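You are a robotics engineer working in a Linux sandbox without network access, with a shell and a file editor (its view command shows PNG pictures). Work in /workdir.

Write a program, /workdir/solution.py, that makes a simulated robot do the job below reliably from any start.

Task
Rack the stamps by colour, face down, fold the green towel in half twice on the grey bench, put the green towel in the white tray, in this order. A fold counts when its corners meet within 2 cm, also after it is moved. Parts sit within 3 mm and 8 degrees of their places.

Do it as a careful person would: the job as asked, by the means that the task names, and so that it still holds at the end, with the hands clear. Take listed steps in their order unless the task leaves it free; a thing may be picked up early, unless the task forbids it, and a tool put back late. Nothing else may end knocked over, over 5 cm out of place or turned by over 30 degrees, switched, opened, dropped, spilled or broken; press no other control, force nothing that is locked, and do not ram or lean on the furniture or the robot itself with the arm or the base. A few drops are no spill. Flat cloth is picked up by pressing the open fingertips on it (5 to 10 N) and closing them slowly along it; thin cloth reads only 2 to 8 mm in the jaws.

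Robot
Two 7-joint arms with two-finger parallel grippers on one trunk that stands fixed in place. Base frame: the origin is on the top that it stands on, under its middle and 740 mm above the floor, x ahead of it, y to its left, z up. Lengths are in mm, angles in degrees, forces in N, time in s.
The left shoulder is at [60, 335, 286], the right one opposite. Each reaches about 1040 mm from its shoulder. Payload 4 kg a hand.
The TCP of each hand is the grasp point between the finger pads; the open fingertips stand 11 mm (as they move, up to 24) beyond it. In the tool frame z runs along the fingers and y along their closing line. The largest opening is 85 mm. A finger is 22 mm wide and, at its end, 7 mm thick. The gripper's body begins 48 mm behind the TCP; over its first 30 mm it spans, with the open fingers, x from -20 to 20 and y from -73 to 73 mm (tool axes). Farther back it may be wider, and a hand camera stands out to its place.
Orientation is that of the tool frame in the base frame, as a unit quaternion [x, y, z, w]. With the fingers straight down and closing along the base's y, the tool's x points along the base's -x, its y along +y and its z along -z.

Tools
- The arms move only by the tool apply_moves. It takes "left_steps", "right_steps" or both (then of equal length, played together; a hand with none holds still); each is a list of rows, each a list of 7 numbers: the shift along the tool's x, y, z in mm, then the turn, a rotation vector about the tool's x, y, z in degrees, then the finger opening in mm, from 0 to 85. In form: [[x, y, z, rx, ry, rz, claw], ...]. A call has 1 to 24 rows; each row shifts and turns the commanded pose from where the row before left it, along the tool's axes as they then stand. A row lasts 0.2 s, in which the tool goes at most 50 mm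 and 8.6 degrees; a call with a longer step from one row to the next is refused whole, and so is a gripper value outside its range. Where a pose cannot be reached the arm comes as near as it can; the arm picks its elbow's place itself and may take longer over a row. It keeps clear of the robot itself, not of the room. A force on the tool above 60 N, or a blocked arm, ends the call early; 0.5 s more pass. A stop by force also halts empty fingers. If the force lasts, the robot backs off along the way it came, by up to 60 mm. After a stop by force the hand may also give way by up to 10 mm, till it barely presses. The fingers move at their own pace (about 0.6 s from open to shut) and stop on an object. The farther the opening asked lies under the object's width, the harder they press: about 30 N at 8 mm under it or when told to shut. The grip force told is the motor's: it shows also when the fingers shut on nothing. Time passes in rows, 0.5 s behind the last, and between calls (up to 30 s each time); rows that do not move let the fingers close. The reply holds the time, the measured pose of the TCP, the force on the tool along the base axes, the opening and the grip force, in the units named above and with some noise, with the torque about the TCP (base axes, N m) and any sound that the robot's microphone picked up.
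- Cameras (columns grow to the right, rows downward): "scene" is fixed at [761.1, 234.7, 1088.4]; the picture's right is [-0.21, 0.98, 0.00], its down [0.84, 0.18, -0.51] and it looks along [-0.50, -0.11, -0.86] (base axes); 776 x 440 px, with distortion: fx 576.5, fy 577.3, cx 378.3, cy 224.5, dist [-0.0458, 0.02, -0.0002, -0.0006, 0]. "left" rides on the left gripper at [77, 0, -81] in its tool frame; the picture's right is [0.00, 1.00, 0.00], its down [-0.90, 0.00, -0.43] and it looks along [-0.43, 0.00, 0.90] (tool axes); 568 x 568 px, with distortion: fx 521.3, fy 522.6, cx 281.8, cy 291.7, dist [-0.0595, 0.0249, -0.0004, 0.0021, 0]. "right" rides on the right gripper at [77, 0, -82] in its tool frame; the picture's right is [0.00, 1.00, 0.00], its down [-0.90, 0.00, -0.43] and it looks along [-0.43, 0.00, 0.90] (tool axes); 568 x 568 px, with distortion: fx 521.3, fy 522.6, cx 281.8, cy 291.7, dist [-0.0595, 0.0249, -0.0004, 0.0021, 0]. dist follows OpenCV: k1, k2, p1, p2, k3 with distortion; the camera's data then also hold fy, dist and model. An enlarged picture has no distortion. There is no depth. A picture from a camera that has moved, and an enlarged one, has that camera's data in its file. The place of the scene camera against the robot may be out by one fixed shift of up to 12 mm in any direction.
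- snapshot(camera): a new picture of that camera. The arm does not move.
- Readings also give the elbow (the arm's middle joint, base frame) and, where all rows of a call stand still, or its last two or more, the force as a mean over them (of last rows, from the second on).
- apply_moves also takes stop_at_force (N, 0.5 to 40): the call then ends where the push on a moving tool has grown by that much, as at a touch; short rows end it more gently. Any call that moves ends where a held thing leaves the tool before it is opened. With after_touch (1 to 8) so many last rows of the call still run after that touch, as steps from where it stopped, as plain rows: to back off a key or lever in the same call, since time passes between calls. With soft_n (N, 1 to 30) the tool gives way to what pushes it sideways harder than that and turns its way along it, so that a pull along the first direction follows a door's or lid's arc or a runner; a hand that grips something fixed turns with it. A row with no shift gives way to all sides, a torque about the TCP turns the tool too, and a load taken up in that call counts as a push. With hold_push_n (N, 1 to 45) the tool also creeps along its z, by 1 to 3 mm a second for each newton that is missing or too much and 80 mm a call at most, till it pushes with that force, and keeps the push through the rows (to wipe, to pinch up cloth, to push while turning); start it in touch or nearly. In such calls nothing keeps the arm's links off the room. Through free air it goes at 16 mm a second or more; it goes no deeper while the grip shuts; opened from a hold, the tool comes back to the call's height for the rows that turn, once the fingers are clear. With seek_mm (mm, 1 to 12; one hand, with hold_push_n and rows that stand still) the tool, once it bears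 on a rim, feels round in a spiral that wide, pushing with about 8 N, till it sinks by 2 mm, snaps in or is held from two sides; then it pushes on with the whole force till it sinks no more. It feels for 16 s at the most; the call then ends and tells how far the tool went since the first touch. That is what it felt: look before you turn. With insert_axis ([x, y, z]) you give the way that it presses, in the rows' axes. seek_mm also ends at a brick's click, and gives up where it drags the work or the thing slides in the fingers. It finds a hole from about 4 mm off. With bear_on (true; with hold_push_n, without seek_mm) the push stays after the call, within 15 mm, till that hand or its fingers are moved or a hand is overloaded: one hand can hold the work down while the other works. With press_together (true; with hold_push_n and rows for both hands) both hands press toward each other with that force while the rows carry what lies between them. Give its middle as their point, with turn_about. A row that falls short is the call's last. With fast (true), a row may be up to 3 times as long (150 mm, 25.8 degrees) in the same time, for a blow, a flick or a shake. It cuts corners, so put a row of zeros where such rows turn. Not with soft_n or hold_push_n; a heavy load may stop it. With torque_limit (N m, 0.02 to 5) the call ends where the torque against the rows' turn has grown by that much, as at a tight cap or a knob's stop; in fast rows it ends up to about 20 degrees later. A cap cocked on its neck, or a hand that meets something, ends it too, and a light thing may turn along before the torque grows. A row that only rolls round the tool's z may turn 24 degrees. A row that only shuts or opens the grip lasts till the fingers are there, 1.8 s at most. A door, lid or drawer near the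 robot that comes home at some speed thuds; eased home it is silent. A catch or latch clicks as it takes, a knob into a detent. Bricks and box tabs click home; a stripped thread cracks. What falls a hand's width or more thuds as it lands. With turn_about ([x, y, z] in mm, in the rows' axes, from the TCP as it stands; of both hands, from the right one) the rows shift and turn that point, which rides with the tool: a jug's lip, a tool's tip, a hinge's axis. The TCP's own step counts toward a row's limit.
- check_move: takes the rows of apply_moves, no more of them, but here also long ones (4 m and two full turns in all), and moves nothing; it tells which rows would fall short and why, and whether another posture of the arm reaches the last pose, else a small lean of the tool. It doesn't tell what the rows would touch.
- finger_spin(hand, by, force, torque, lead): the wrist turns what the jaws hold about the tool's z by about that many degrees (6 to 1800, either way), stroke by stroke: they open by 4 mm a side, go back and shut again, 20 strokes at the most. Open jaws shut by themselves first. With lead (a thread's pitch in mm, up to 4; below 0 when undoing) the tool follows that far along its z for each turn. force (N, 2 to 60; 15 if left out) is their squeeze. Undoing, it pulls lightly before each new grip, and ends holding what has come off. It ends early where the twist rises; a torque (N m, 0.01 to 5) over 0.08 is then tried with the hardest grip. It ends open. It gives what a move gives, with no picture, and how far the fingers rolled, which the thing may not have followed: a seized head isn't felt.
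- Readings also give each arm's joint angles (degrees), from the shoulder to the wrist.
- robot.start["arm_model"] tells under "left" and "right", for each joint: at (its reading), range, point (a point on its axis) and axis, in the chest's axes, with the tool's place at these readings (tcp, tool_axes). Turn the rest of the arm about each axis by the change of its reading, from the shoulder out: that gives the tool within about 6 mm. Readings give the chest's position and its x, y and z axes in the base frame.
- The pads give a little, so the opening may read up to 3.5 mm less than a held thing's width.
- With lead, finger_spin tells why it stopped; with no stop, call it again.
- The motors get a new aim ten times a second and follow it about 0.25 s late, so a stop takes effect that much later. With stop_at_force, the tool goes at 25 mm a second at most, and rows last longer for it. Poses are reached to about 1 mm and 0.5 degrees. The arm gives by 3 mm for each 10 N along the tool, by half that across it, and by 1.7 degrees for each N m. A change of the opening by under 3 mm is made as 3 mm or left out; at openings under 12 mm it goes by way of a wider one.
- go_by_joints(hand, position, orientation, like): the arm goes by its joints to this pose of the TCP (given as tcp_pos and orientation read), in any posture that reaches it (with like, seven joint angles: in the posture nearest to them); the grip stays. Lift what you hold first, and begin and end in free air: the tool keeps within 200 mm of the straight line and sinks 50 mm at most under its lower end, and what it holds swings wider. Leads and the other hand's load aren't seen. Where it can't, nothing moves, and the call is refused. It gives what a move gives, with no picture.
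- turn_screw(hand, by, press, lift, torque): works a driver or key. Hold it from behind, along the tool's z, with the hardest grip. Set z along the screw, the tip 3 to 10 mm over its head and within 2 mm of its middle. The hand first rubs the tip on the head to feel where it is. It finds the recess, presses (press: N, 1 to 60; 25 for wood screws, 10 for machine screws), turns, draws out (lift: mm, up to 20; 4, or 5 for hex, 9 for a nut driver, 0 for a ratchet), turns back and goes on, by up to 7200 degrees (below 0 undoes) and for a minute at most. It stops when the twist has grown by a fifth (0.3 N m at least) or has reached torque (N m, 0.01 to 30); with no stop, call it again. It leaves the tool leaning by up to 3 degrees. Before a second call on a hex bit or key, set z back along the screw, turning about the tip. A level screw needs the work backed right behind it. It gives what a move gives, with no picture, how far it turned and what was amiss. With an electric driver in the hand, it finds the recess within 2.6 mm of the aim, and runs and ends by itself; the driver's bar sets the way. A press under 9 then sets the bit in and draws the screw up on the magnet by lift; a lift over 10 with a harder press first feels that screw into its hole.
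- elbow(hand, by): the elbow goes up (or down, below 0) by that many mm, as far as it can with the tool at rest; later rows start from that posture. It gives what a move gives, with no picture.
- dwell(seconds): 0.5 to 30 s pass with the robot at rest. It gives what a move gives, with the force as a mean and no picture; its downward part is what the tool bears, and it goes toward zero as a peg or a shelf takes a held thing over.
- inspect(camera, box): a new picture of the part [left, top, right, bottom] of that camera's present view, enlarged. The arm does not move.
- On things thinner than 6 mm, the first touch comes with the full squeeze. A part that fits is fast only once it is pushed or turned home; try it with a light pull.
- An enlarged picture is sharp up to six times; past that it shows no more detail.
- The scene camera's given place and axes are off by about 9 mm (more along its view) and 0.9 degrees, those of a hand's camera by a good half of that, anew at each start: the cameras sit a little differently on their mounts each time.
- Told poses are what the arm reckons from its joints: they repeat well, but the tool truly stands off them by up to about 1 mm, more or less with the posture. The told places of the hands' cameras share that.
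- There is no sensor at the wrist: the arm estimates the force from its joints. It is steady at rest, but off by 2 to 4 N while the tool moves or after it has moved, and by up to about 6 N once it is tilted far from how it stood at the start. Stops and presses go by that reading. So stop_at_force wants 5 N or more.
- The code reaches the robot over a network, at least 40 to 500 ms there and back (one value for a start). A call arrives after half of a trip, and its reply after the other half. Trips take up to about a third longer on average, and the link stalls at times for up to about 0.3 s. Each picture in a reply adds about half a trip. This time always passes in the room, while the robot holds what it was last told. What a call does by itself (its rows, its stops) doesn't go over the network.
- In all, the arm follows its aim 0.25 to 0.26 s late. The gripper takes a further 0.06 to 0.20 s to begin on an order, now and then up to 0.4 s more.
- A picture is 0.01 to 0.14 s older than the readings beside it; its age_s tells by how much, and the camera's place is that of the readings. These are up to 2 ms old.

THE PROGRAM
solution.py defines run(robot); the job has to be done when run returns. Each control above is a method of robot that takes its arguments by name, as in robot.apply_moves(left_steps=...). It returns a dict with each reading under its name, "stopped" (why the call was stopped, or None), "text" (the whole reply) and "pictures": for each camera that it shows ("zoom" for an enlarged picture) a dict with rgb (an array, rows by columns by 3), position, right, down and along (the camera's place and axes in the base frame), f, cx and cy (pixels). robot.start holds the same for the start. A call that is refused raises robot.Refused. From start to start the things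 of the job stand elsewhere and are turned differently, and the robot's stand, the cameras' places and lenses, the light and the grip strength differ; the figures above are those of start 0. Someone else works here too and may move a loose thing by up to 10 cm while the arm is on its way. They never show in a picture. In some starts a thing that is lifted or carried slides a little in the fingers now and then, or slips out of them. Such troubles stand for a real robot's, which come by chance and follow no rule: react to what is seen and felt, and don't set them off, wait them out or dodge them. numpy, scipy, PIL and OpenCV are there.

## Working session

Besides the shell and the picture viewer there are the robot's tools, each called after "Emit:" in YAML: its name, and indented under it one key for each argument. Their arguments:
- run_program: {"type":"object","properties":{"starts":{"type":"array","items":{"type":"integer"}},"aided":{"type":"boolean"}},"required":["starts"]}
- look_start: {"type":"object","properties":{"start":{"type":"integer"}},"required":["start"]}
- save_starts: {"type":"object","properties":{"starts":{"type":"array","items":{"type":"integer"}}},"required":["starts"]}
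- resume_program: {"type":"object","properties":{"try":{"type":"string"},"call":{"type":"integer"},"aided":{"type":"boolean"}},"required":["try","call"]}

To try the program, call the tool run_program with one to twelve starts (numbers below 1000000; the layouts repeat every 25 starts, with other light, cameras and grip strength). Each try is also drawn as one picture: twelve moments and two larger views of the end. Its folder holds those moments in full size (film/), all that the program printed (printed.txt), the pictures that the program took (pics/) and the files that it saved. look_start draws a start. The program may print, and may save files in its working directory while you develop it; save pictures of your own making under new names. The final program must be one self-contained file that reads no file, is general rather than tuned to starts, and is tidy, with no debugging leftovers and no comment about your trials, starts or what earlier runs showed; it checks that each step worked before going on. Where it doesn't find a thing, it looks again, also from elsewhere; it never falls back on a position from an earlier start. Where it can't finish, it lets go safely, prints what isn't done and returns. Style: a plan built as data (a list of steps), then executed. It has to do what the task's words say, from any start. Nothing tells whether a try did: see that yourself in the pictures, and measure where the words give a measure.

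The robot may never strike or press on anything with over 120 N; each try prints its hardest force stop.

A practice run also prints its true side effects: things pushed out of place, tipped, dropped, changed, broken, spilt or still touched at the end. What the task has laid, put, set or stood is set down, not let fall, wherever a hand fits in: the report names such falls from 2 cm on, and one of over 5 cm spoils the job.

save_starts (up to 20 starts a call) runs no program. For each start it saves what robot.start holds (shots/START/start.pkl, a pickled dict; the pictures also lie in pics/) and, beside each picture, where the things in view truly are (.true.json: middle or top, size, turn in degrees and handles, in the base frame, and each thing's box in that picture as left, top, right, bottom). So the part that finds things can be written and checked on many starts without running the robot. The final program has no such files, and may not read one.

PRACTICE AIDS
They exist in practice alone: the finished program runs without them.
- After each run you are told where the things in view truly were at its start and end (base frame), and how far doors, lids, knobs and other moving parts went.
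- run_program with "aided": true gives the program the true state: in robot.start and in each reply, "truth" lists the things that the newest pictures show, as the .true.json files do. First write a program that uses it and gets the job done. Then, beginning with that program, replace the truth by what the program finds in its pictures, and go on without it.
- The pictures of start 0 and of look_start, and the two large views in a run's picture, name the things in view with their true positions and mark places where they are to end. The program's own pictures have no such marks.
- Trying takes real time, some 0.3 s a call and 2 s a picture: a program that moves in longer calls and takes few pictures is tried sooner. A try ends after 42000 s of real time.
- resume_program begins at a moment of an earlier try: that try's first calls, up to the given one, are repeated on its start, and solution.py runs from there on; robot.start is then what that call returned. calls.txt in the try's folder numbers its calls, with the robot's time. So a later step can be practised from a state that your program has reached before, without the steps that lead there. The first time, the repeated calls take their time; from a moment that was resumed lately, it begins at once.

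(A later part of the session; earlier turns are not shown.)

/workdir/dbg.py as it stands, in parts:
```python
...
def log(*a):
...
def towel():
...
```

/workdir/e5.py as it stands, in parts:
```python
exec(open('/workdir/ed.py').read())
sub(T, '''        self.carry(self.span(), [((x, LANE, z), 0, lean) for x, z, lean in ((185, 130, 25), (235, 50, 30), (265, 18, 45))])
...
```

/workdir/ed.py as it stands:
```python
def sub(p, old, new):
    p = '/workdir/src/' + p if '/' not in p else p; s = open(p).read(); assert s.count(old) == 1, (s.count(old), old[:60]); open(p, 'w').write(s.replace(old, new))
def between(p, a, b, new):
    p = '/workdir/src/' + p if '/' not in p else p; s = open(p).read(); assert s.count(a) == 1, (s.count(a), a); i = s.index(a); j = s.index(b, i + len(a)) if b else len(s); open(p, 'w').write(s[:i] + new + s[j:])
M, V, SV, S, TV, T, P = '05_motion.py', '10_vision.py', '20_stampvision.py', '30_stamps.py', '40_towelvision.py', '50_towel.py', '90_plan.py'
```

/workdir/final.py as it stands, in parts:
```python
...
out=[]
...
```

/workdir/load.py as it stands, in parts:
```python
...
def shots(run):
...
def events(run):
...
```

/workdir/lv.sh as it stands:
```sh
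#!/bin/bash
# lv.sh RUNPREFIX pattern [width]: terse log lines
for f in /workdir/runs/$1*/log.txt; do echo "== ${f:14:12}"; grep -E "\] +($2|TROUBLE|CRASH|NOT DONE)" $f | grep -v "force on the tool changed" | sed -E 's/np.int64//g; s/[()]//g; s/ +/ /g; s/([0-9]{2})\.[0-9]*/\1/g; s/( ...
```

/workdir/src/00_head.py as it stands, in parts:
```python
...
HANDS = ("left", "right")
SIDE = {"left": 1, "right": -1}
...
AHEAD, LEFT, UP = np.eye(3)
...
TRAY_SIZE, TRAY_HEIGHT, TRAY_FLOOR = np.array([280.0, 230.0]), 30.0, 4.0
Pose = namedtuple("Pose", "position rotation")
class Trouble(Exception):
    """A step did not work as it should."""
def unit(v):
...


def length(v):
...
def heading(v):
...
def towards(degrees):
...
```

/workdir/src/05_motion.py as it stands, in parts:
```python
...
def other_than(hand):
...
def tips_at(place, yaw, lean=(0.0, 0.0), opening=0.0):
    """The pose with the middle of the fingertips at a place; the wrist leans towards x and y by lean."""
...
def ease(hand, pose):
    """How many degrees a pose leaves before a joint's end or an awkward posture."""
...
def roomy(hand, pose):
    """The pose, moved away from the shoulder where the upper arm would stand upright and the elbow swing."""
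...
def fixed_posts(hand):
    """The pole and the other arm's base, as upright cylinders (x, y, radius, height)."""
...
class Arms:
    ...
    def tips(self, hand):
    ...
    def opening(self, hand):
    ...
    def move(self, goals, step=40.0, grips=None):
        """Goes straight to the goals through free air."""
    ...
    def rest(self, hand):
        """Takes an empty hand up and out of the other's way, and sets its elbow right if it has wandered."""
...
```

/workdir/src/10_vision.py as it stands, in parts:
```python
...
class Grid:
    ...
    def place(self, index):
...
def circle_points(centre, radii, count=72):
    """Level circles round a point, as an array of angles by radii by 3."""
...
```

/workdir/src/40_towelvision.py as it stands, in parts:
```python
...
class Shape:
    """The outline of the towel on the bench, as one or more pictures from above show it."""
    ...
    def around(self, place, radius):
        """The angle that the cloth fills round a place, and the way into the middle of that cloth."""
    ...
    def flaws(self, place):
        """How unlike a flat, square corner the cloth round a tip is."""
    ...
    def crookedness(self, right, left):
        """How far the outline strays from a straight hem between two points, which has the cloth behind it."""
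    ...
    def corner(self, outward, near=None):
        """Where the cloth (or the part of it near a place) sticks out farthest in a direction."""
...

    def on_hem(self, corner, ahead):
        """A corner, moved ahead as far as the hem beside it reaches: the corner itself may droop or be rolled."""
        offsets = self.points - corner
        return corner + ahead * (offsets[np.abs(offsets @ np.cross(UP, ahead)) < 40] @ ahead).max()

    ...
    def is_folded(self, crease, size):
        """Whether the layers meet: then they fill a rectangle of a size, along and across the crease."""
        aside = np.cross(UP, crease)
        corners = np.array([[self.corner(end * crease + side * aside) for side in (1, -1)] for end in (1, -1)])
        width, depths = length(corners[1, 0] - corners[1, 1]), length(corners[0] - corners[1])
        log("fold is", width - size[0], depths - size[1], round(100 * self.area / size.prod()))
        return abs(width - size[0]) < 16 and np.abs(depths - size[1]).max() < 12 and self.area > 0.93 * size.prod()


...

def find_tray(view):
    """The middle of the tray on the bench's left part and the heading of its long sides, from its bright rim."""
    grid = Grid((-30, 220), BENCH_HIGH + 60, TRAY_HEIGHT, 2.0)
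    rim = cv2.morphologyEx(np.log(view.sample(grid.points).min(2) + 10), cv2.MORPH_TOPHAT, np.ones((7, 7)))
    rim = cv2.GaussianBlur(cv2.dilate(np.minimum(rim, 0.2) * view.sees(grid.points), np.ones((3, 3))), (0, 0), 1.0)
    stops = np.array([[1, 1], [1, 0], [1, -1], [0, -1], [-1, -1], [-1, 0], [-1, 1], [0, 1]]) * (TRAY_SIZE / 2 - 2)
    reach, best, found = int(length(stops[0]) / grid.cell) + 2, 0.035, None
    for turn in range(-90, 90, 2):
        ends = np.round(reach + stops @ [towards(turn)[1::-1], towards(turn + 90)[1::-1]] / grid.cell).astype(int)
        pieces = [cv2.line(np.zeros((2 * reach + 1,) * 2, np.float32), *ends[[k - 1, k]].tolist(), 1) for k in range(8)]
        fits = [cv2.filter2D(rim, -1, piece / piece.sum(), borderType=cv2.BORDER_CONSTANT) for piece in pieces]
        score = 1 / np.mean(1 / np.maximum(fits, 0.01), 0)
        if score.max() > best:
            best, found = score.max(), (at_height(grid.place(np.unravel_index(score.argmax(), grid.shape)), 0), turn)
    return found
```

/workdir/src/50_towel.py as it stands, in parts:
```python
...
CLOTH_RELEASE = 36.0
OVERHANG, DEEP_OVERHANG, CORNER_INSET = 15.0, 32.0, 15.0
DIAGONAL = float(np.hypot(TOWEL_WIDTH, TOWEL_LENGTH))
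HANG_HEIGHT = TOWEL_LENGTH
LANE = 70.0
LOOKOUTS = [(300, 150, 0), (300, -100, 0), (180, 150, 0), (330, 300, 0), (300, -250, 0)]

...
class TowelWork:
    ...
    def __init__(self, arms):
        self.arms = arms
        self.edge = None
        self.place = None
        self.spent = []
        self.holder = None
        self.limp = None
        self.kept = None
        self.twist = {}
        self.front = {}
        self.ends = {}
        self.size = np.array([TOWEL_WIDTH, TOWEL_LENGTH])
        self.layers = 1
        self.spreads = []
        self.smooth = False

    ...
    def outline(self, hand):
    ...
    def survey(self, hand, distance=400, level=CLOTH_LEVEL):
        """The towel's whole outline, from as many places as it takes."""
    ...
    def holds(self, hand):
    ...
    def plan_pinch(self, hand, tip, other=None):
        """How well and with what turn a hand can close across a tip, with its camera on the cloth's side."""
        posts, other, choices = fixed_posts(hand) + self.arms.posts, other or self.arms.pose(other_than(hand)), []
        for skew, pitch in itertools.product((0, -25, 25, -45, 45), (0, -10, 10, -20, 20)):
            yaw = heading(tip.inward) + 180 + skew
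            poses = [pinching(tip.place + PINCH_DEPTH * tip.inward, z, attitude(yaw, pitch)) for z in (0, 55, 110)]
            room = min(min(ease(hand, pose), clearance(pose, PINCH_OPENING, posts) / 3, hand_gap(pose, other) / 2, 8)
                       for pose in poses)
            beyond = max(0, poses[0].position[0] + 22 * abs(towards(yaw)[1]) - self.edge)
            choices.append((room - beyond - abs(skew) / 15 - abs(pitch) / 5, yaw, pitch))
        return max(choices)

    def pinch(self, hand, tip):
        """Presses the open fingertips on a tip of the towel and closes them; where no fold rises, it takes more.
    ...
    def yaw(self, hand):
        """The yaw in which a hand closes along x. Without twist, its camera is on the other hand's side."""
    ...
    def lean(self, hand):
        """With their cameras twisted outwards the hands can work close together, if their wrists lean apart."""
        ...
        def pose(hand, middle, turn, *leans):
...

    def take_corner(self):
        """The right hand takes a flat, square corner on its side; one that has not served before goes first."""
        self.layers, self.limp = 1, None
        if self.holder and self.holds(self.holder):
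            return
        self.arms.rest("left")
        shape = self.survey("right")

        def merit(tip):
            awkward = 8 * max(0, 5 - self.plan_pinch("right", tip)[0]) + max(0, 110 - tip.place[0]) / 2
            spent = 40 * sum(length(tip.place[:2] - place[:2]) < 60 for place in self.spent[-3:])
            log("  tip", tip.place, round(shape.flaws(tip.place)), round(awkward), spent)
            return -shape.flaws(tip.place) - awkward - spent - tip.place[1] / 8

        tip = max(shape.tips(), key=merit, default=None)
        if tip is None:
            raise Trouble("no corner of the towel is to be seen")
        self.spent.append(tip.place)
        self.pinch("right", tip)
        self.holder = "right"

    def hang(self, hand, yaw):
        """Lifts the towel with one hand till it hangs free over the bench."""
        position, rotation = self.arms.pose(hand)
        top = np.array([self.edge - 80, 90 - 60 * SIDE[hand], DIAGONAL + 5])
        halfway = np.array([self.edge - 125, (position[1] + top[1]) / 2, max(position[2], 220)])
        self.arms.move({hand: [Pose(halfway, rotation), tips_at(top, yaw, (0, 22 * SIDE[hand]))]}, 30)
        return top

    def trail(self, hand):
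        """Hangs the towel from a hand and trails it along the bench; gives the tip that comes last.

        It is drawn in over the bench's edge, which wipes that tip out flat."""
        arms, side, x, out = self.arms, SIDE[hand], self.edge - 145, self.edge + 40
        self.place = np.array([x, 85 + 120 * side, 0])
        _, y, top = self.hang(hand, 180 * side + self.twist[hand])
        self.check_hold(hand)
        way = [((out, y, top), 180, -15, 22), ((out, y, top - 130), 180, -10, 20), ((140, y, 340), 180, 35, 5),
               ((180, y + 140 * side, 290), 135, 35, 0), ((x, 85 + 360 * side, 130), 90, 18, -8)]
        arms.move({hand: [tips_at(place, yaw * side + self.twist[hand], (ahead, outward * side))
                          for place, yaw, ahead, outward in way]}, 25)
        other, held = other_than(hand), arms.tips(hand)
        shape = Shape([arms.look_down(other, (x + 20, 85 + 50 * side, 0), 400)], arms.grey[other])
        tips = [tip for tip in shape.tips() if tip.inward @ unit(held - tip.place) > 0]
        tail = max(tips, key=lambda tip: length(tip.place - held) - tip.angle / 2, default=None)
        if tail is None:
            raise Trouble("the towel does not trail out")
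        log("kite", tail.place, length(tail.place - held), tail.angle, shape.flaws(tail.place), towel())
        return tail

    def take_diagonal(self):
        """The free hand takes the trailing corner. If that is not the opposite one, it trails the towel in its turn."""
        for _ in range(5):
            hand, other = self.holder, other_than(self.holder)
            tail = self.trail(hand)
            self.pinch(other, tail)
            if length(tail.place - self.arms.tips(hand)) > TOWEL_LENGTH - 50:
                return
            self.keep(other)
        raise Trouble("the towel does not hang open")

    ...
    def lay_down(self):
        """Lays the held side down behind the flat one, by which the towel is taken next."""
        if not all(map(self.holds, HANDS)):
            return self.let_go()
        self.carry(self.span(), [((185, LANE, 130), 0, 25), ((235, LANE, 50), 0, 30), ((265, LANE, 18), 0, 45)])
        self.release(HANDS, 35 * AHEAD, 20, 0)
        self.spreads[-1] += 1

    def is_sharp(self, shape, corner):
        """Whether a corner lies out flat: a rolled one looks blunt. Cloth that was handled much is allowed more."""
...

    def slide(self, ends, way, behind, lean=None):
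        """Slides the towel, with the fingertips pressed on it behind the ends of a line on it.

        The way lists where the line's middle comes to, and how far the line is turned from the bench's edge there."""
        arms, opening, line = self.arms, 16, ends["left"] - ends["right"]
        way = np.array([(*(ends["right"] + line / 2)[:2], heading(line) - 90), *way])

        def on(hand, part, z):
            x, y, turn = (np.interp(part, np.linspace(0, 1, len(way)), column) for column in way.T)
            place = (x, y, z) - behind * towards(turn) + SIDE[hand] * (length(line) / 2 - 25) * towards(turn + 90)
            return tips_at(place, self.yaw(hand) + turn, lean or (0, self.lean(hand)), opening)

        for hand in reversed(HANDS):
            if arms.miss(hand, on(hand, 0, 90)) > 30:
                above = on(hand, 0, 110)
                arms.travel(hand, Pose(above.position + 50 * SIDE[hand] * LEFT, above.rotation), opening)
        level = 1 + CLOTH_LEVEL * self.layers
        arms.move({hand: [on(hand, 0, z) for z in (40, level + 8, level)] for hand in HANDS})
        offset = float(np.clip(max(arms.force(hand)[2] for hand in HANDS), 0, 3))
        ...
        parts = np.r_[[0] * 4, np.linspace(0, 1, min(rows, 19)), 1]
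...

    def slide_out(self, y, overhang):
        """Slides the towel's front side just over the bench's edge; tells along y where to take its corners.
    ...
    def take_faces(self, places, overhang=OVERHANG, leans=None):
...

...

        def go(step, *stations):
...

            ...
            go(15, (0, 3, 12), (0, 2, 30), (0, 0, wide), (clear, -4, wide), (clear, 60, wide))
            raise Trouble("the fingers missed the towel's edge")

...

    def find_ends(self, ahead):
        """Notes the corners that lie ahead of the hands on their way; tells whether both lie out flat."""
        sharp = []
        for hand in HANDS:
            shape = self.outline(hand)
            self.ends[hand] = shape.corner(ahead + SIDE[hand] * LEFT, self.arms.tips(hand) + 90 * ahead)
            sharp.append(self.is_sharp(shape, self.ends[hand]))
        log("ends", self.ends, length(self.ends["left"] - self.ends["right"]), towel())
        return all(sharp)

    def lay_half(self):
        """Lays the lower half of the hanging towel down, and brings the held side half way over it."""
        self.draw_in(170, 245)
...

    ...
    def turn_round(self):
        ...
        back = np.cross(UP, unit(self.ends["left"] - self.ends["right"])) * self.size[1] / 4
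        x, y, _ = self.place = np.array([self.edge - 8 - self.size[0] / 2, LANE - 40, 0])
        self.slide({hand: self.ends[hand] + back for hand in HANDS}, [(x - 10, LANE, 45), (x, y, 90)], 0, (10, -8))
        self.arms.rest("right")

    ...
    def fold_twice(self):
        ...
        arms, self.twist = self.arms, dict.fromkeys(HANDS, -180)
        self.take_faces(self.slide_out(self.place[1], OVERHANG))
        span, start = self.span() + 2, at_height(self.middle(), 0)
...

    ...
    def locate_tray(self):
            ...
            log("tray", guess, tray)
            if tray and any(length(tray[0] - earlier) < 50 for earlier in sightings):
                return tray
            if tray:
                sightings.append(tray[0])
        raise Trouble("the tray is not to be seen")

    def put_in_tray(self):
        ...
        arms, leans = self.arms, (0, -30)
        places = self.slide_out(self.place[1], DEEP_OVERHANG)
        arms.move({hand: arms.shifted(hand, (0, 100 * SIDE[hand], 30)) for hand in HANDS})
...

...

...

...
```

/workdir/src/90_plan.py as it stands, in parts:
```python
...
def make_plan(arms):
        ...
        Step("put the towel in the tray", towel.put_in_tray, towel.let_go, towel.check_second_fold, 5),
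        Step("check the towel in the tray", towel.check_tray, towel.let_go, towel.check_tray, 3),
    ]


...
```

View /workdir/view/a.png

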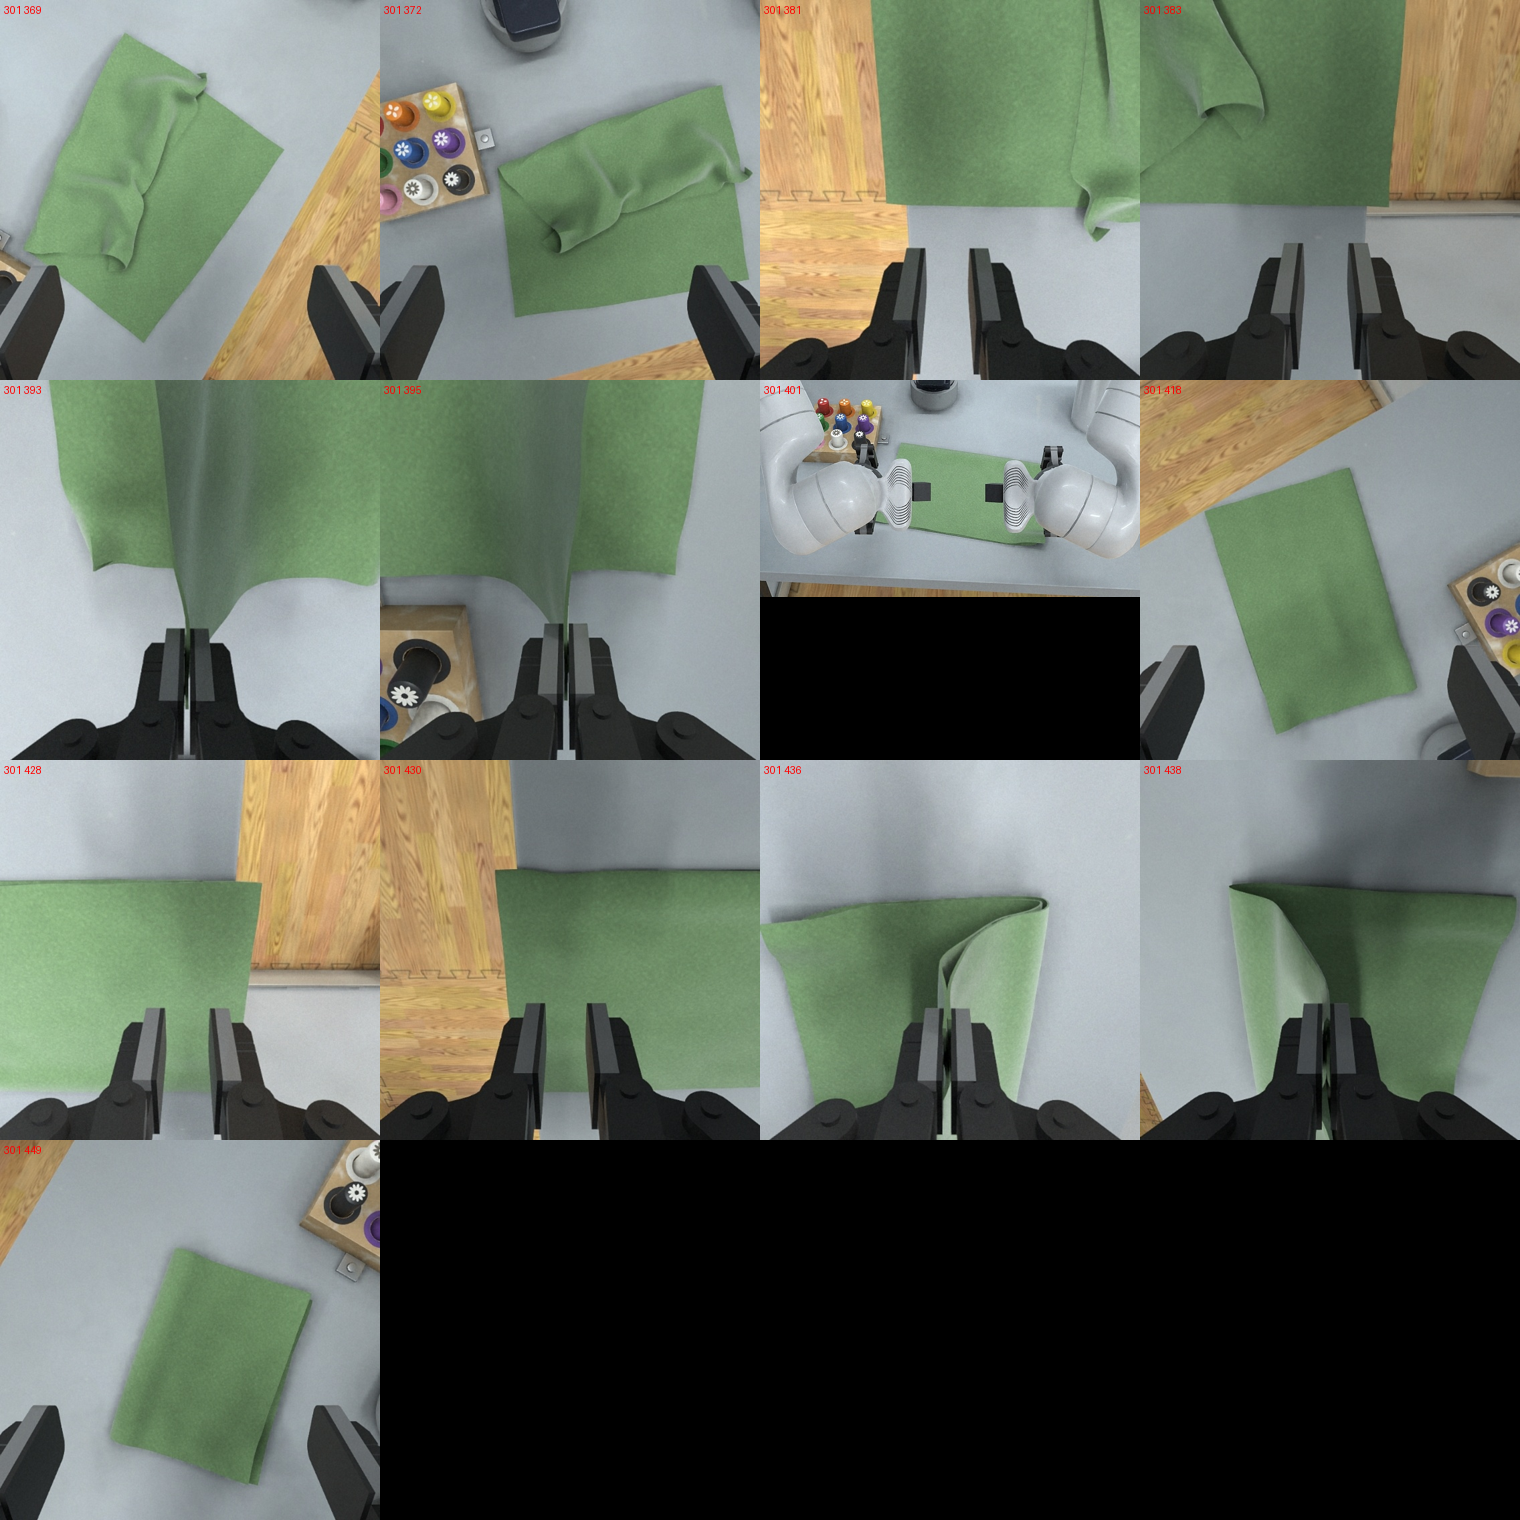

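```bash
cd /workdir && ./lv.sh 064_start30[247] 'kite|pinch|triangle|keep|hem|\[stop|hold|stretched|top' 140 | sed -E 's/\[[-0-9.,]*\] \[[-0-9.,]*\]$//' | awk '/hold \[/{printf "%s ", $3; next} {print}' | cut -c1-150 | grep -v "^[0-9]* top" | head -120
```

```text
== 064_start302
309 pinch right [190 101 0.] 143 133 308 0 T[[221,278,1],[135,227,1],[-5,208,1],[129,86,1]]
319 pinch right [198 90 0.] 123 104 323 0 T[[221,278,1],[135,227,1],[1,210,1],[136,92,1]]
[10] 336 kite [265 25 0.] 328 112 21 T[[252,-104,1],[268,26,11],[295,-62,13],[278,-255,78]]
340 pinch left [267 29 0.] -76 102 107 0 T[[252,-104,1],[268,26,11],[295,-62,13],[278,-255,78]]
[1.5] 356 kite [320 118 0.] 352 102 38 T[[241,237,27],[295,465,115],[232,241,1],[319,117,16]]
359 pinch right [325 116 0.] 164 92 346 0 T[[241,237,27],[295,465,115],[232,241,1],[319,117,16]]
[1.5,0.9] 366 TROUBLE take the towel by a short side the right hand has no hold of the towel
366 keep left None ['left']
[1.5] 375 kite [284 62 0.] 404 99 62 T[[364,241,1],[280,455,108],[130,180,1],[317,75,1]]
378 pinch right [284 61 0.] 66 98 246 0 T[[364,241,1],[280,455,108],[130,180,1],[317,75,1]]
[1.5,2.7] 387 stretched 351 430 [3.4 0.1 -1.4] [-1.1 1.7 0.9]
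[1.5,2.7] [1.5,2.4] 397 top left [398 105 0.] False 5.2
404 triangle left [416 126 0.] 257 T[[399,98,5],[186,278,1],[359,-45,3],[242,-134,13]]
408 pinch right [417 125 0.] -166 99 14 0 T[[399,98,5],[185,267,1],[358,-44,3],[240,-132,13]]
413 stretched 241 241 [1.7 1.3 -0.7] [0.7 0. 0.5]
[1.5,3.3] [1.5,3.3] [1.5,3.3] [1.5,3.3] [1.5,3.3] 419 hem [0.8,[370,-108],[401,150],8,[111,99]] T[[171,-56,181],[141,186,155],[418,168,3],[388,-48,1]]
[1.5,3.3] 430 hem [1.0,[413,-73],[266,200],30,[106,133]] T[[306,-71,28],[249,190,25],[417,181,3],[408,-37,1]]
430 TROUBLE find the towel's flat side the towel does not lie flat
446 pinch right [414 -73 0.] 128 118 309 0 T[[306,-71,28],[249,190,25],[417,181,3],[408,-37,1]]
[2.1] 463 kite [186 98 0.] 413 95 13 T[[192,-39,1],[187,98,3],[209,-201,1],[311,-308,94]]
467 pinch left [187 97 0.] -72 94 107 -10 T[[192,-39,1],[187,98,3],[209,-201,1],[311,-308,94]]
[1.5,2.1] 474 stretched 356 430 [2.5 1.5 -0.6] [-1.6 2.4 1.3]
[1.5,2.1] [1.2,2.1] 483 top left [408 123 0.] False 0.3
489 triangle right [404 -29 0.] 211 T[[428,142,11],[199,284,22],[406,-29,1],[255,-167,1]]
493 pinch left [404 -31 0.] 169 101 350 0 T[[428,142,11],[199,284,22],[405,-31,1],[250,-169,1]]
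499 stretched 192 207 [-1.8 -2.1 -0.7] [1.3 1.2 2.5]
[2.1,2.1] [2.1,2.1] [2.1,2.1] [2.1,2.1] [2.1,2.1] 508 hem [2.7,[390,-41],[353,150],12,[109,120]] T[[414,-16,11],[299,176,1],[164,186,177],[157,-70,141
508 TROUBLE spread the towel the towel does not lie flat
508 keep left left ['left','right']
[2.1] 520 kite [304 44 0.] 424 106 15 T[[302,45,10],[165,176,1],[298,467,136],[245,270,6]]
523 pinch right [304 42 0.] 106 99 289 0 T[[302,45,10],[165,176,1],[298,467,136],[245,270,6]]
[2.1,2.4] 532 stretched 370 429 [2.7 1.4 -0.3] [-1.7 1.6 2.3]
[2.1,2.4] [2.1,2.1] 541 top left [425 -9. 0.] True 0.3
547 triangle right [441 12 0.] 262 T[[234,-163,32],[443,12,1],[204,308,2],[414,112,15]]
551 pinch left [442 12 0.] 171 96 351 0 T[[234,-165,28],[443,12,1],[204,308,2],[414,112,15]]
561 pinch left [443 -1. 0.] 167 90 351 0 T[[234,-165,28],[445,-1,1],[246,312,4],[418,94,16]]
566 stretched 236 236 [0.2 -0.1 -0.4] [-1.1 -0.2 0.4]
[2.1,2.1] [2.1,2.1] [2.1,2.1] [2.1,2.1] [2.1,2.1] 576 hem [0.7,[377,-61],[359,243],14,[108,98]] T[[171,-67,191],[169,212,166],[377,257,1],[403,-34,12]
[2.1,2.1] 584 hem [0.2,[405,-35],[377,258],6,[101,100]] T[[288,-67,3],[278,204,4],[377,257,1],[403,-34,12]]
[1.5,1.5] [1.5,1.5] [1.5,1.5] [1.5,1.5] [1.5,1.5] [1.5,1.5] [2.4,2.4] [2.4,2.4] [6.3,4.5] [6.3,4.5] [6.3,4.5] [6.3,4.5] == 064_start304
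295 pinch right [265 91 0.] 120 102 299 0 T[[280,289,1],[213,219,1],[74,160,1],[266,92,1]]
305 pinch right [238 93 0.] 63 97 300 0 T[[280,290,1],[213,219,1],[75,160,1],[238,94,1]]
[2.8] 322 kite [344 -52 0.] 260 126 55 T[[230,-39,1],[117,52,1],[241,-70,4],[314,-274,155]]
327 pinch left [350 -48 0.] -148 104 27 0 T[[230,-39,1],[117,52,1],[241,-70,4],[314,-274,155]]
[2.8] 344 kite [226 134 0.] 344 93 8.2 T[[226,132,1],[206,332,9],[266,356,119],[201,250,4]]
347 pinch right [225 133 0.] 72 92 253 0 T[[226,132,1],[206,332,9],[266,356,119],[201,250,4]]
[2.8,2.5] 355 stretched 285 384 [1.4 -4.5 -0.3] [-0.4 6.8 -2.5]
[2.8,2.5] [2.8,2.5] 364 top left [442 144 0.] False 0.2
371 triangle left [443 151 0.] 257 T[[236,-31,4],[330,123,2],[248,198,20],[443,151,8]]
376 pinch right [445 149 0.] 166 92 346 0 T[[236,-31,4],[330,123,2],[249,198,21],[443,151,8]]
382 stretched 234 234 [0.1 0.4 0.9] [0.7 0.1 -1.4]
[2.8,1.7] [2.8,0.3] 383 TROUBLE take the towel by a short side the right hand has no hold of the towel
383 keep left left ['left']
[2.8] 392 kite [304 128 0.] 343 53 109 T[[306,124,5],[199,331,5],[303,347,118],[187,255,2]]
395 pinch right [304 124 0.] 109 49 289 0 T[[306,124,5],[199,331,5],[303,347,118],[187,255,2]]
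[2.8,5.3] 403 stretched 287 391 [-0.6 2.3 0.1] [-0.4 0.4 -2.4]
[2.8,0.0] 403 TROUBLE take the towel by a short side the right hand has no hold of the towel
419 pinch right [359 -117 0.] 119 103 298 0 T[[279,78,12],[310,20,24],[321,-98,1],[386,75,1]]
[2.8] 436 kite [241 113 0.] 411 88 16 T[[242,115,11],[226,-35,1],[298,-282,102],[214,-115,1]]
440 pinch left [242 117 0.] -79 82 100 -10 T[[242,115,11],[226,-35,1],[298,-282,102],[214,-115,1]]
[2.5,2.8] 447 stretched 361 429 [-1. 0.4 -0.2] [0.1 3.1 -2. ]
[2.5,2.8] [2.5,2.5] 456 top left [405 115 0.] False 0.3
462 triangle right [433 3. 0.] 251 T[[201,295,9],[405,106,1],[208,-147,1],[432,3,2]]
466 pinch left [432 2. 0.] 174 97 356 0 T[[198,293,10],[405,106,1],[208,-146,3],[432,3,2]]
472 stretched 230 234 [-0.2 1.8 0.1] [-0.5 1.1 -1.7]
[1.7,2.5] [1.7,2.5] [1.7,2.5] [1.7,2.5] [1.7,2.5] 480 hem [1.5,[317,-73],[402,147],5,[105,91]] T[[405,143,8],[322,-26,2],[152,-62,133],[167,213,188]]
480 TROUBLE spread the towel the towel does not lie flat
480 keep right right ['left','right']
[2.5] 496 kite [201 81 0.] 391 135 80 T[[215,119,9],[217,-63,1],[281,-294,88],[221,-105,1]]
500 pinch left [199 83 0.] -1.2 129 183 -10 T[[215,119,9],[217,-63,1],[281,-294,88],[221,-105,1]]
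[2.0,2.5] 509 stretched 356 428 [-1.1 -2.4 2.6] [-0.5 4.5 -0.3]
[2.0,2.5] [2.0,2.5] 518 top left [381 122 0.] False 0.3
524 triangle right [432 17 0.] 259 T[[204,276,1],[379,104,1],[231,-190,3],[431,18,2]]
528 pinch left [431 18 0.] -171 100 6.2 0 T[[204,276,1],[379,104,1],[228,-188,5],[431,18,2]]
538 pinch left [440 10 0.] -179 85 8.5 0 T[[214,279,1],[381,101,1],[234,-185,1],[440,12,1]]
543 stretched 236 235 [-0.8 1.6 -0.5] [-0.4 0.6 -1.6]
[2.5,2.5] [2.5,2.5] [2.5,2.5] [2.5,2.5] [2.5,2.5] 552 hem [1.6,[319,-62],[386,161],9,[98,110]] T[[389,158,9],[318,-16,22],[154,-62,134],[180,194,195]]
552 TROUBLE spread the towel the towel does not lie flat
552 keep left left ['left','right']
[2.5] 564 kite [260 46 0.] 425 108 17 T[[235,249,4],[261,48,17],[242,286,10],[309,454,153]]
567 pinch right [262 41 0.] 101 97 277 0 T[[235,249,4],[261,48,17],[242,286,10],[309,454,153]]
577 pinch right [259 40 0.] 98 89 281 0 T[[236,250,4],[259,45,15],[243,287,10],[309,454,153]]
[2.5,2.5] 585 stretched 371 427 [0.3 -0.6 -0.4] [-0.8 2.1 -1.3]
[2.5,2.5] [2.5,2.5] 594 top left [416 160 0.] False 3.6
601 triangle left [413 154 0.] 238 T[[407,2,9],[247,-156,2],[415,155,1],[217,291,40]]
606 pinch right [415 153 0.] -165 103 14 0 T[[407,2,9],[247,-156,2],[415,155,1],[215,296,36]]
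612 stretched 223 232 [2.9 0.7 1.1] [-3. 2.1 -0.8]
[2.5,2.8] [2.5,2.8] [2.5,2.8] [2.5,2.8] [2.5,2.8] 618 hem [0.4,[393,-63],[392,222],7,[84,113]] T[[393,219,9],[396,-72,1],[164,-71,182],[177,196,193]]
[2.5,2.8] 629 hem [0.1,[395,-72],[394,219],3,[92,96]] T[[393,219,9],[396,-72,1],[278,-68,3],[289,207,11]]
[1.7,1.7] [1.7,1.7] [1.7,1.7] [1.7,1.7] [1.7,1.7] [1.7,1.7] 662 [stop] stopped in row 3 left hand: the held thing left the tool; the commanded pose is
[2.5,2.5] [2.8,2.5] [5.9,4.5] [5.9,4.5] [5.9,4.5] [5.9,4.5] == 064_start307
281 pinch right [328 211 0.] -162 105 12 0 T[[330,208,1],[238,188,1],[93,228,1],[229,60,1]]
[3.2] 298 kite [243 68 0.] 370 93 30 T[[297,-302,149],[281,-235,1],[242,67,1],[137,-73,7]]
302 pinch left [242 68 0.] -68 92 110 0 T[[297,-302,149],[281,-235,1],[242,67,1],[137,-73,7]]
[11,3.2] 309 stretched 311 418 [-3.9 -1.9 0.1] [2.2 3.4 -2.3]
[11,3.2] [11,3.2] 318 top left [283 171 0.] False 0.3
318 TROUBLE take the towel by a short side no free corner of the towel is to be seen
318 keep left None ['left','right']
324 [stop] stopped in row 17 left hand: the held thing left the tool; the commanded pose is now the measured one
324 TROUBLE take the opposite corner stopped in row 17 left hand: the held thing left the tool; the commanded pose is now the measured one
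335 pinch right [238 -20 0.] 14 107 199 0 T[[277,-45,13],[410,-7,5],[326,200,1],[388,113,1]]
[3.6] 351 kite [269 89 0.] 385 97 24 T[[302,-273,116],[199,-202,42],[301,70,2],[175,-49,1]]
355 pinch left [268 89 0.] -73 101 105 0 T[[302,-273,116],[199,-202,42],[301,70,2],[175,-49,1]]
[2.5,3.2] 363 stretched 327 427 [-3.6 -6.4 -0.9] [2.7 2.6 -3.1]
[2.5,3.2] [2.5,2.9] 372 top left [324 0. 0.] False 0.4
378 triangle right [382 -27 0.] 195 T[[224,-140,10],[384,-27,8],[200,281,3],[301,119,14]]
382 pinch left [384 -25 0.] 173 105 379 0 T[[224,-137,12],[384,-27,8],[200,281,3],[301,119,14]]
388 stretched 179 192 [-2.1 -0.8 0.2] [3.1 -1.7 -3.3]
[2.5,2.9] [2.5,2.9] [2.5,2.9] [2.5,2.9] [2.5,2.9] 397 hem [0.5,[265,-84],[371,197],13,[111,92]] T[[168,-21,166],[167,190,185],[421,183,1],[325,-91,13]
[2.5,2.9] 405 hem [0.5,[329,-94],[421,184],8,[107,93]] T[[295,-43,5],[285,171,2],[420,184,1],[327,-91,13]]
[1.5,1.5] 426 stretched 261 268 [-3.3 -1.4 -0.7] [1.8 2.8 -2.7]
[1.5,1.5] [1.5,1.5] [1.5,1.5] [1.5,1.5] 429 TROUBLE lay half of the towel down the towel's side was not smooth when it was taken
[1.5,1.5] 437 hem [0.1,[354,-89],[359,203],2,[94,94]] T[[354,-88,6],[360,206,1],[291,208,1],[297,-75,9]]
[1.5,1.5] [1.5,1.5] [1.5,1.5] [1.5,1.5] [1.5,1.5] [1.5,1.5] 480 [stop] stopped in row 3 left hand: the held thing left the tool; the commanded pose is
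[2.5,2.5] [2.9,2.5] [14,14] [14,14] [14,14] [14,14] 
```

```bash
cd /workdir && cat > t_st.py <<'EOF'
exec(open('/workdir/load.py').read())
import os
for r in sorted(os.listdir('/workdir/runs')):
    if r[:3] not in sys.argv[1:]: continue
    d,vs=shots(r)
    for e in events(r):
        if e['kind']!='ends' or e['step']!=11: continue
        out=[]
        for hand,n in zip(HANDS,(e['n']-2,e['n'])):
            v=[v for v in vs if v.n==n][0]; sh=Shape([v],d['grey'][hand]); c=e['c'][hand]; o=e['c'][other_than(hand)]
            p=c+110*unit(o-c); cr=sh.crookedness(*((p,c) if hand=='left' else (c,p)))
            t=e['T'][np.argmin(length(e['T']-c))]
            out.append(f"sh{sh.around(c,45)[0]:4.0f} cr{cr:3.0f} off{(t-c).round()}")
        print(r[-3:],e['n'],' | '.join(out), round(length(e['c']['left']-e['c']['right'])))
EOF
python3 t_st.py 063 064
```

```text
187 440 sh 105 cr  4 off[-4. -5. 12.] | sh  89 cr  2 off[1. 0. 1.] 293
193 427 sh  90 cr  1 off[-0. -0.  2.] | sh  78 cr  3 off[-3.  3.  7.] 297
208 483 sh 114 cr  7 off[-6. -5. 14.] | sh  98 cr 30 off[-2.  2.  1.] 291
208 545 sh 130 cr  7 off[-4. -6. 11.] | sh  91 cr 30 off[-1.  2.  1.] 290
208 690 sh  97 cr 13 off[ 1. -2.  2.] | sh  89 cr 30 off[-1.  1.  1.] 295
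300 370 sh  93 cr  2 off[0. 0. 1.] | sh  85 cr  1 off[-1.  1.  3.] 293
301 395 sh  90 cr 11 off[-14.  -7.   5.] | sh  86 cr  5 off[-0.  3.  4.] 295
302 605 sh  92 cr 30 off[-0.  1.  1.] | sh  78 cr  2 off[-3.  2.  7.] 294
303 496 sh  82 cr  1 off[-0. -1.  4.] | sh  88 cr 30 off[-0.  0.  1.] 297
304 650 sh  87 cr  1 off[-5. -2. 10.] | sh  90 cr 30 off[2. 1. 1.] 293
305 645 sh  94 cr 30 off[1. 1. 1.] | sh  90 cr  1 off[-2.  1.  1.] 294
306 421 sh  84 cr  1 off[-4. -2.  8.] | sh  88 cr  2 off[-0.  2.  4.] 298
307 468 sh  92 cr  1 off[ 3. -1.  1.] | sh  99 cr 30 off[-4.  2.  7.] 295
308 552 sh  90 cr  1 off[ 2. -0.  1.] | sh  85 cr 30 off[-1.  0.  5.] 296
309 405 sh  88 cr  1 off[1. 1. 1.] | sh  82 cr  2 off[-2.  6. 12.] 300
310 401 sh  97 cr  2 off[ 1. -1.  1.] | sh  89 cr  2 off[1. 1. 2.] 295
310 624 sh  95 cr  2 off[ 2. -0.  1.] | sh  86 cr  1 off[-4.  5. 11.] 297
311 537 sh  91 cr  3 off[1. 2. 1.] | sh  87 cr 30 off[-1.  3.  8.] 293
```

```bash
cd /workdir && cat > kites.py <<'EOF'
# kites.py RUN..: each trailed tail: reach, whether it is the true opposite corner, and what came of it
import sys,os,re,json,numpy as np
rows=[]
for r in sorted(os.listdir('/workdir/runs')):
    if r[:3] not in sys.argv[1:]: continue
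    L=open(f'/workdir/runs/{r}/log.txt').read().split('\n')
    for i,l in enumerate(L):
        m=re.match(r'\[(\d+) [^]]*\] kite \[([^]]*)\] (\S+) (\S+) (\S+) T(.*)',l)
        if not m: continue
        p=np.array(m.group(2).split(),float); T=np.array(json.loads(m.group(6)),float)
        left=T[T[:,2].argmax(),1]>100; hand=np.array([305,445,130] if left else [305,-275,130])
        dh=np.linalg.norm(T-hand,axis=1); dt=np.linalg.norm(T-p,axis=1); a,b=dh.argmin(),dt.argmin()
        res=''
        for k in L[i+1:]:
            if '] kite' in k: res='handover'; break
            if 'TROUBLE' in k: res=k.split('TROUBLE')[1][-34:]; break
            if 'STEP 10' in k: res='OK'; break
        rows.append((float(m.group(3)),f"{r[-3:]}:{m.group(1)} {'L' if left else 'R'} d{float(m.group(3)):.0f} a{float(m.group(4)):.0f} f{float(m.group(5)):.0f} held{a}@{dh[a]:.0f} tail{b}@{dt[b]:.0f} z{T[b,2]:.0f} {'opp' if (a-b)%4==2 else '---'} {res}"))
for d,s in sorted(rows): print(s)
EOF
python3 kites.py 063 064
```

```text
304:322 R d261 a127 f56 held3@27 tail2@105 z4 --- handover
310:471 L d302 a101 f34 held2@24 tail0@100 z1 opp handover
310:451 R d302 a101 f35 held0@148 tail2@2 z1 opp handover
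310:494 R d304 a119 f28 held0@131 tail1@13 z13 --- handover
208:584 R d321 a123 f30 held1@134 tail3@17 z1 opp handover
305:324 R d327 a113 f69 held3@36 tail1@33 z1 opp handover
302:336 R d329 a113 f21 held3@62 tail1@11 z11 opp handover
310:322 R d341 a132 f42 held3@35 tail0@35 z22 --- OK
304:392 L d343 a53 f110 held2@99 tail0@7 z5 opp ight hand has no hold of the towel
304:344 L d344 a94 f8 held2@98 tail0@2 z1 opp ight hand has no hold of the towel
303:321 R d350 a115 f63 held3@42 tail1@6 z6 opp  corner of the towel is to be seen
302:356 L d353 a103 f39 held1@27 tail3@16 z16 opp ight hand has no hold of the towel
208:337 R d355 a96 f17 held0@16 tail2@82 z2 opp wel's short side does not lie free
305:410 R d357 a127 f63 held2@25 tail0@82 z1 opp el's short side does not come free
303:353 L d357 a115 f25 held0@17 tail3@80 z1 --- wel's short side does not lie free
308:392 R d359 a140 f106 held2@27 tail0@90 z1 opp wel's short side does not lie free
307:298 R d370 a94 f30 held0@34 tail2@2 z1 opp  corner of the towel is to be seen
305:463 L d372 a102 f28 held3@38 tail1@1 z1 opp  towel the towel does not lie flat
311:316 R d376 a96 f9 held0@21 tail2@5 z5 opp wel's short side does not lie free
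208:613 L d378 a101 f15 held3@33 tail1@5 z5 opp OK
310:514 L d380 a103 f39 held1@24 tail3@72 z9 opp OK
311:393 R d382 a102 f52 held1@21 tail3@6 z6 opp  towel the towel does not lie flat
305:344 L d384 a99 f17 held1@24 tail3@2 z1 opp wel's short side does not lie free
300:297 R d385 a107 f34 held3@15 tail1@2 z1 opp OK
307:351 R d386 a98 f25 held0@14 tail2@37 z2 opp OK
305:536 R d387 a103 f23 held1@28 tail3@75 z1 opp OK
187:326 R d390 a138 f46 held3@24 tail1@18 z1 opp OK
304:496 R d391 a135 f81 held2@52 tail0@41 z9 opp  towel the towel does not lie flat
208:412 R d393 a134 f44 held1@20 tail3@15 z12 opp OK
308:302 R d397 a98 f45 held0@14 tail2@18 z1 opp t side the towel does not lie flat
301:307 R d397 a105 f14 held3@27 tail1@1 z1 opp OK
302:375 L d405 a99 f63 held1@35 tail3@35 z1 opp t side the towel does not lie flat
303:420 R d407 a101 f22 held2@24 tail0@2 z1 opp OK
306:344 R d409 a107 f18 held3@27 tail1@1 z1 opp OK
193:356 R d411 a108 f19 held3@28 tail1@2 z1 opp OK
304:436 R d412 a89 f17 held2@30 tail0@11 z11 opp  towel the towel does not lie flat
302:463 R d413 a96 f13 held3@49 tail1@3 z3 opp  towel the towel does not lie flat
311:452 R d418 a102 f22 held2@25 tail0@2 z1 opp OK
308:470 R d418 a96 f9 held3@26 tail1@3 z3 opp OK
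302:520 L d425 a106 f15 held2@24 tail0@10 z10 opp OK
304:564 L d425 a108 f17 held3@25 tail1@17 z17 opp OK
309:331 R d436 a95 f32 held0@30 tail2@2 z1 opp OK
```

```bash
cd /workdir && cp -r src src_good8 && cat > e6.py <<'EOF'
exec(open('/workdir/ed.py').read())
sub(T, "15.0, 32.0, 15.0", "15.0, 26.0, 15.0")
sub(T, "LANE = 70.0\n", "LANE, FOLDED_LANE = 70.0, 30.0\n")
sub(T, "self.size[0] / 2, LANE - 40, 0])", "self.size[0] / 2, FOLDED_LANE, 0])")
sub(T, "[(x - 10, LANE, 45), (x, y, 90)], 0, (10, -8))", "[(x - 10, LANE, 45), (x, y, 90)], 0, -8)")
sub(T, "self.slide_out(self.place[1], OVERHANG)", "self.slide_out(FOLDED_LANE, OVERHANG)")
sub(T, "self.slide_out(self.place[1], DEEP_OVERHANG)", "self.slide_out(FOLDED_LANE, DEEP_OVERHANG)")
sub(T, "def slide(self, ends, way, behind, lean=None):", "def slide(self, ends, way, behind, lean=0):")
sub(T, '''            return tips_at(place, self.yaw(hand) + turn, lean or (0, self.lean(hand)), opening)

''', '''            return tips_at(place, self.yaw(hand) + turn, (tilt, lean + self.lean(hand)), opening)

        for tilt in (0, 10, 20):
            if min(ease("left", on("left", part, z)) for part in (0, 0.5, 1) for z in (0, 100)) > 2:
                break
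''')
sub(T, "TOWEL_LENGTH - 50:", "TOWEL_LENGTH - 7:")
between(T, '''    def take_corner(self):''', '''    def trail(self, hand):''', '''    def take_corner(self):
        """A hand takes a flat, square corner on its side; one that has not served before goes first."""
        self.layers, self.limp = 1, None
        if self.holder and self.holds(self.holder):
            return
        hand = "left" if self.place is not None and self.place[1] > 330 else "right"
        self.arms.rest(other_than(hand))
        shape = self.survey(hand)

        def merit(tip):
            awkward = 8 * max(0, 5 - self.plan_pinch(hand, tip)[0]) + max(0, 110 - tip.place[0]) / 2
            spent = 40 * sum(length(tip.place[:2] - place[:2]) < 60 for place in self.spent[-3:])
            log("  tip", tip.place, round(shape.flaws(tip.place)), round(awkward), spent)
            return SIDE[hand] * tip.place[1] / 8 - shape.flaws(tip.place) - awkward - spent

        tip = max(shape.tips(), key=merit, default=None)
        if tip is None:
            raise Trouble("no corner of the towel is to be seen")
        self.spent.append(tip.place)
        self.pinch(hand, tip)
        self.holder = hand

    def hang(self, hand, yaw):
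        """Lifts the towel with one hand till it hangs free over the bench."""
        position, rotation = self.arms.pose(hand)
        top = np.array([self.edge - 80, 90 - 60 * SIDE[hand], DIAGONAL + 5])
        halfway = Pose(np.array([self.edge - 125, (position[1] + top[1]) / 2, max(position[2], 220)]), rotation)
        self.arms.move({hand: [roomy(hand, halfway), tips_at(top, yaw, (0, 22 * SIDE[hand]))]}, 30)
        return top

''')
sub(T, '''        It is drawn in over the bench's edge, which wipes that tip out flat."""''', '''        It is drawn in over the bench's edge, which wipes that tip out flat, unless a thick bunch may slip out there."""''')
sub(T, '''        way = [((out, y, top), 180, -15, 22), ((out, y, top - 130), 180, -10, 20), ((140, y, 340), 180, 35, 5),
               ((180, y + 140 * side, 290), 135, 35, 0), ((x, 85 + 360 * side, 130), 90, 18, -8)]
''', '''        way = [((out, y, top), 180, -15, 22), ((out, y, top - 130), 180, -10, 20)] if arms.opening(hand) < 4.5 else []
        way += [((140, y, 340), 180, 35, 5), ((180, y + 140 * side, 290), 135, 35, 0),
                ((x, 85 + 360 * side, 130), 90, 18, -8)]
''')
sub(T, '''        posts, other, choices = fixed_posts(hand) + self.arms.posts, other or self.arms.pose(other_than(hand)), []
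''', '''        posts, choices = fixed_posts(hand) + self.arms.posts + self.rim, []
        other = other or self.arms.pose(other_than(hand))
''')
sub(T, '''        self.spent = []
''', '''        self.rim = []
        self.spent = []
''')
sub(T, '''            if tray and any(length(tray[0] - earlier) < 50 for earlier in sightings):
                return tray
''', '''            if tray and any(length(tray[0] - earlier) < 50 for earlier in sightings):
                self.rim = rim_posts(*tray)
                return tray
''')
sub(TV, '''def find_tray(view):''', '''def rim_posts(middle, turn):
    """The tray's rim as a row of upright cylinders."""
    around = np.clip(2 * circle_points(np.zeros(3), [1.0])[:, 0, :2], -1, 1) * TRAY_SIZE / 2
    return [(*(middle + x * towards(turn) + y * towards(turn + 90))[:2], 6, TRAY_HEIGHT) for x, y in around]


def find_tray(view):''')
sub(TV, "abs(width - size[0]) < 16 and np.abs(depths - size[1]).max() < 12 and self.area > 0.93 * size.prod()",
        "abs(width - size[0]) < 16 and np.abs(depths + 2 - size[1]).max() < 14 and self.area > 0.93 * size.prod()")
sub(TV, '''    def on_hem(self, corner, ahead):''', '''    def on_hem(self, corner, ahead, beside=40):''')
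sub(TV, "np.cross(UP, ahead)) < 40]", "np.cross(UP, ahead)) < beside]")
between(T, '''    def find_ends(self, ahead):''', '''    def lay_half(self):''', '''    def find_ends(self, ahead):
        """Notes the corners that lie ahead of the hands on their way; tells whether both are sharp and in line."""
        shapes = {hand: self.outline(hand) for hand in HANDS}
        self.ends = {hand: shapes[hand].corner(ahead + SIDE[hand] * LEFT, self.arms.tips(hand) + 90 * ahead)
                     for hand in HANDS}
        ahead = towards(heading(ahead) + heading(self.ends["left"] - self.ends["right"]) - 90)
        log("ends", self.ends, length(self.ends["left"] - self.ends["right"]), towel())
        log("  line", [length(shapes[hand].on_hem(end, ahead, 70) - end) for hand, end in self.ends.items()])
        return all(self.is_sharp(shapes[hand], end) and length(shapes[hand].on_hem(end, ahead, 70) - end) < 9
                   for hand, end in self.ends.items())

''')
sub(T, '''        if not all(map(self.holds, HANDS)):
            go(15''', '''        if not all(self.holds(hand) and arms.opening(hand) < 11 for hand in HANDS):
            go(15''')
sub(T, 'raise Trouble("the fingers missed the towel\'s edge")', 'raise Trouble("the fingers missed the towel\'s edge, or rolled it up")')
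sub(P, "towel.check_tray, towel.let_go, towel.check_tray, 3)", "towel.check_tray, towel.let_go, towel.take_corner, 4)")
EOF
python3 e6.py && python3 final.py; grep -n "def circle_points" -A8 src/*.py; sed -i 's/p=c+110.*/u=towards(heading(e["c"]["left"]-e["c"]["right"])-90); cr=length(sh.on_hem(c,u,70)-c)/' t_st.py; python3 t_st.py 063 064
```

```text
1745 lines
undefined {'trouble', 'further'}
unused []
src/10_vision.py:70:def circle_points(centre, radii, count=72):
src/10_vision.py-71-    """Level circles round a point, as an array of angles by radii by 3."""
src/10_vision.py-72-    angles = np.linspace(0, 2 * np.pi, count, endpoint=False)
src/10_vision.py-73-    spokes = np.stack([np.cos(angles), np.sin(angles), 0 * angles], -1)
src/10_vision.py-74-    return np.asarray(centre, float) + spokes[:, None] * np.asarray(radii, float)[None, :, None]
src/10_vision.py-75-
src/10_vision.py-76-
src/10_vision.py-77-def fit_circle(view, centre, radius, reach=2.5):
src/10_vision.py-78-    """Fits a level circle to the edge near the given one: centre, radius, share of the edge seen."""
187 440 sh 105 cr  3 off[-4. -5. 12.] | sh  89 cr  1 off[1. 0. 1.] 293
193 427 sh  90 cr  0 off[-0. -0.  2.] | sh  78 cr  0 off[-3.  3.  7.] 297
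208 483 sh 114 cr  7 off[-6. -5. 14.] | sh  98 cr  4 off[-2.  2.  1.] 291
208 545 sh 130 cr  7 off[-4. -6. 11.] | sh  91 cr  2 off[-1.  2.  1.] 290
208 690 sh  97 cr  3 off[ 1. -2.  2.] | sh  89 cr  2 off[-1.  1.  1.] 295
300 370 sh  93 cr  1 off[0. 0. 1.] | sh  85 cr  0 off[-1.  1.  3.] 293
301 395 sh  90 cr 11 off[-14.  -7.   5.] | sh  86 cr  4 off[-0.  3.  4.] 295
302 605 sh  92 cr  0 off[-0.  1.  1.] | sh  78 cr  0 off[-3.  2.  7.] 294
303 496 sh  82 cr  0 off[-0. -1.  4.] | sh  88 cr  0 off[-0.  0.  1.] 297
304 650 sh  87 cr  0 off[-5. -2. 10.] | sh  90 cr  1 off[2. 1. 1.] 293
305 645 sh  94 cr  1 off[1. 1. 1.] | sh  90 cr  0 off[-2.  1.  1.] 294
306 421 sh  84 cr  0 off[-4. -2.  8.] | sh  88 cr  2 off[-0.  2.  4.] 298
307 468 sh  92 cr  0 off[ 3. -1.  1.] | sh  99 cr  1 off[-4.  2.  7.] 295
308 552 sh  90 cr  0 off[ 2. -0.  1.] | sh  85 cr  1 off[-1.  0.  5.] 296
309 405 sh  88 cr  0 off[1. 1. 1.] | sh  82 cr  0 off[-2.  6. 12.] 300
310 401 sh  97 cr  2 off[ 1. -1.  1.] | sh  89 cr  1 off[1. 1. 2.] 295
310 624 sh  95 cr  1 off[ 2. -0.  1.] | sh  86 cr  0 off[-4.  5. 11.] 297
311 537 sh  91 cr  0 off[1. 2. 1.] | sh  87 cr  1 off[-1.  3.  8.] 293
```

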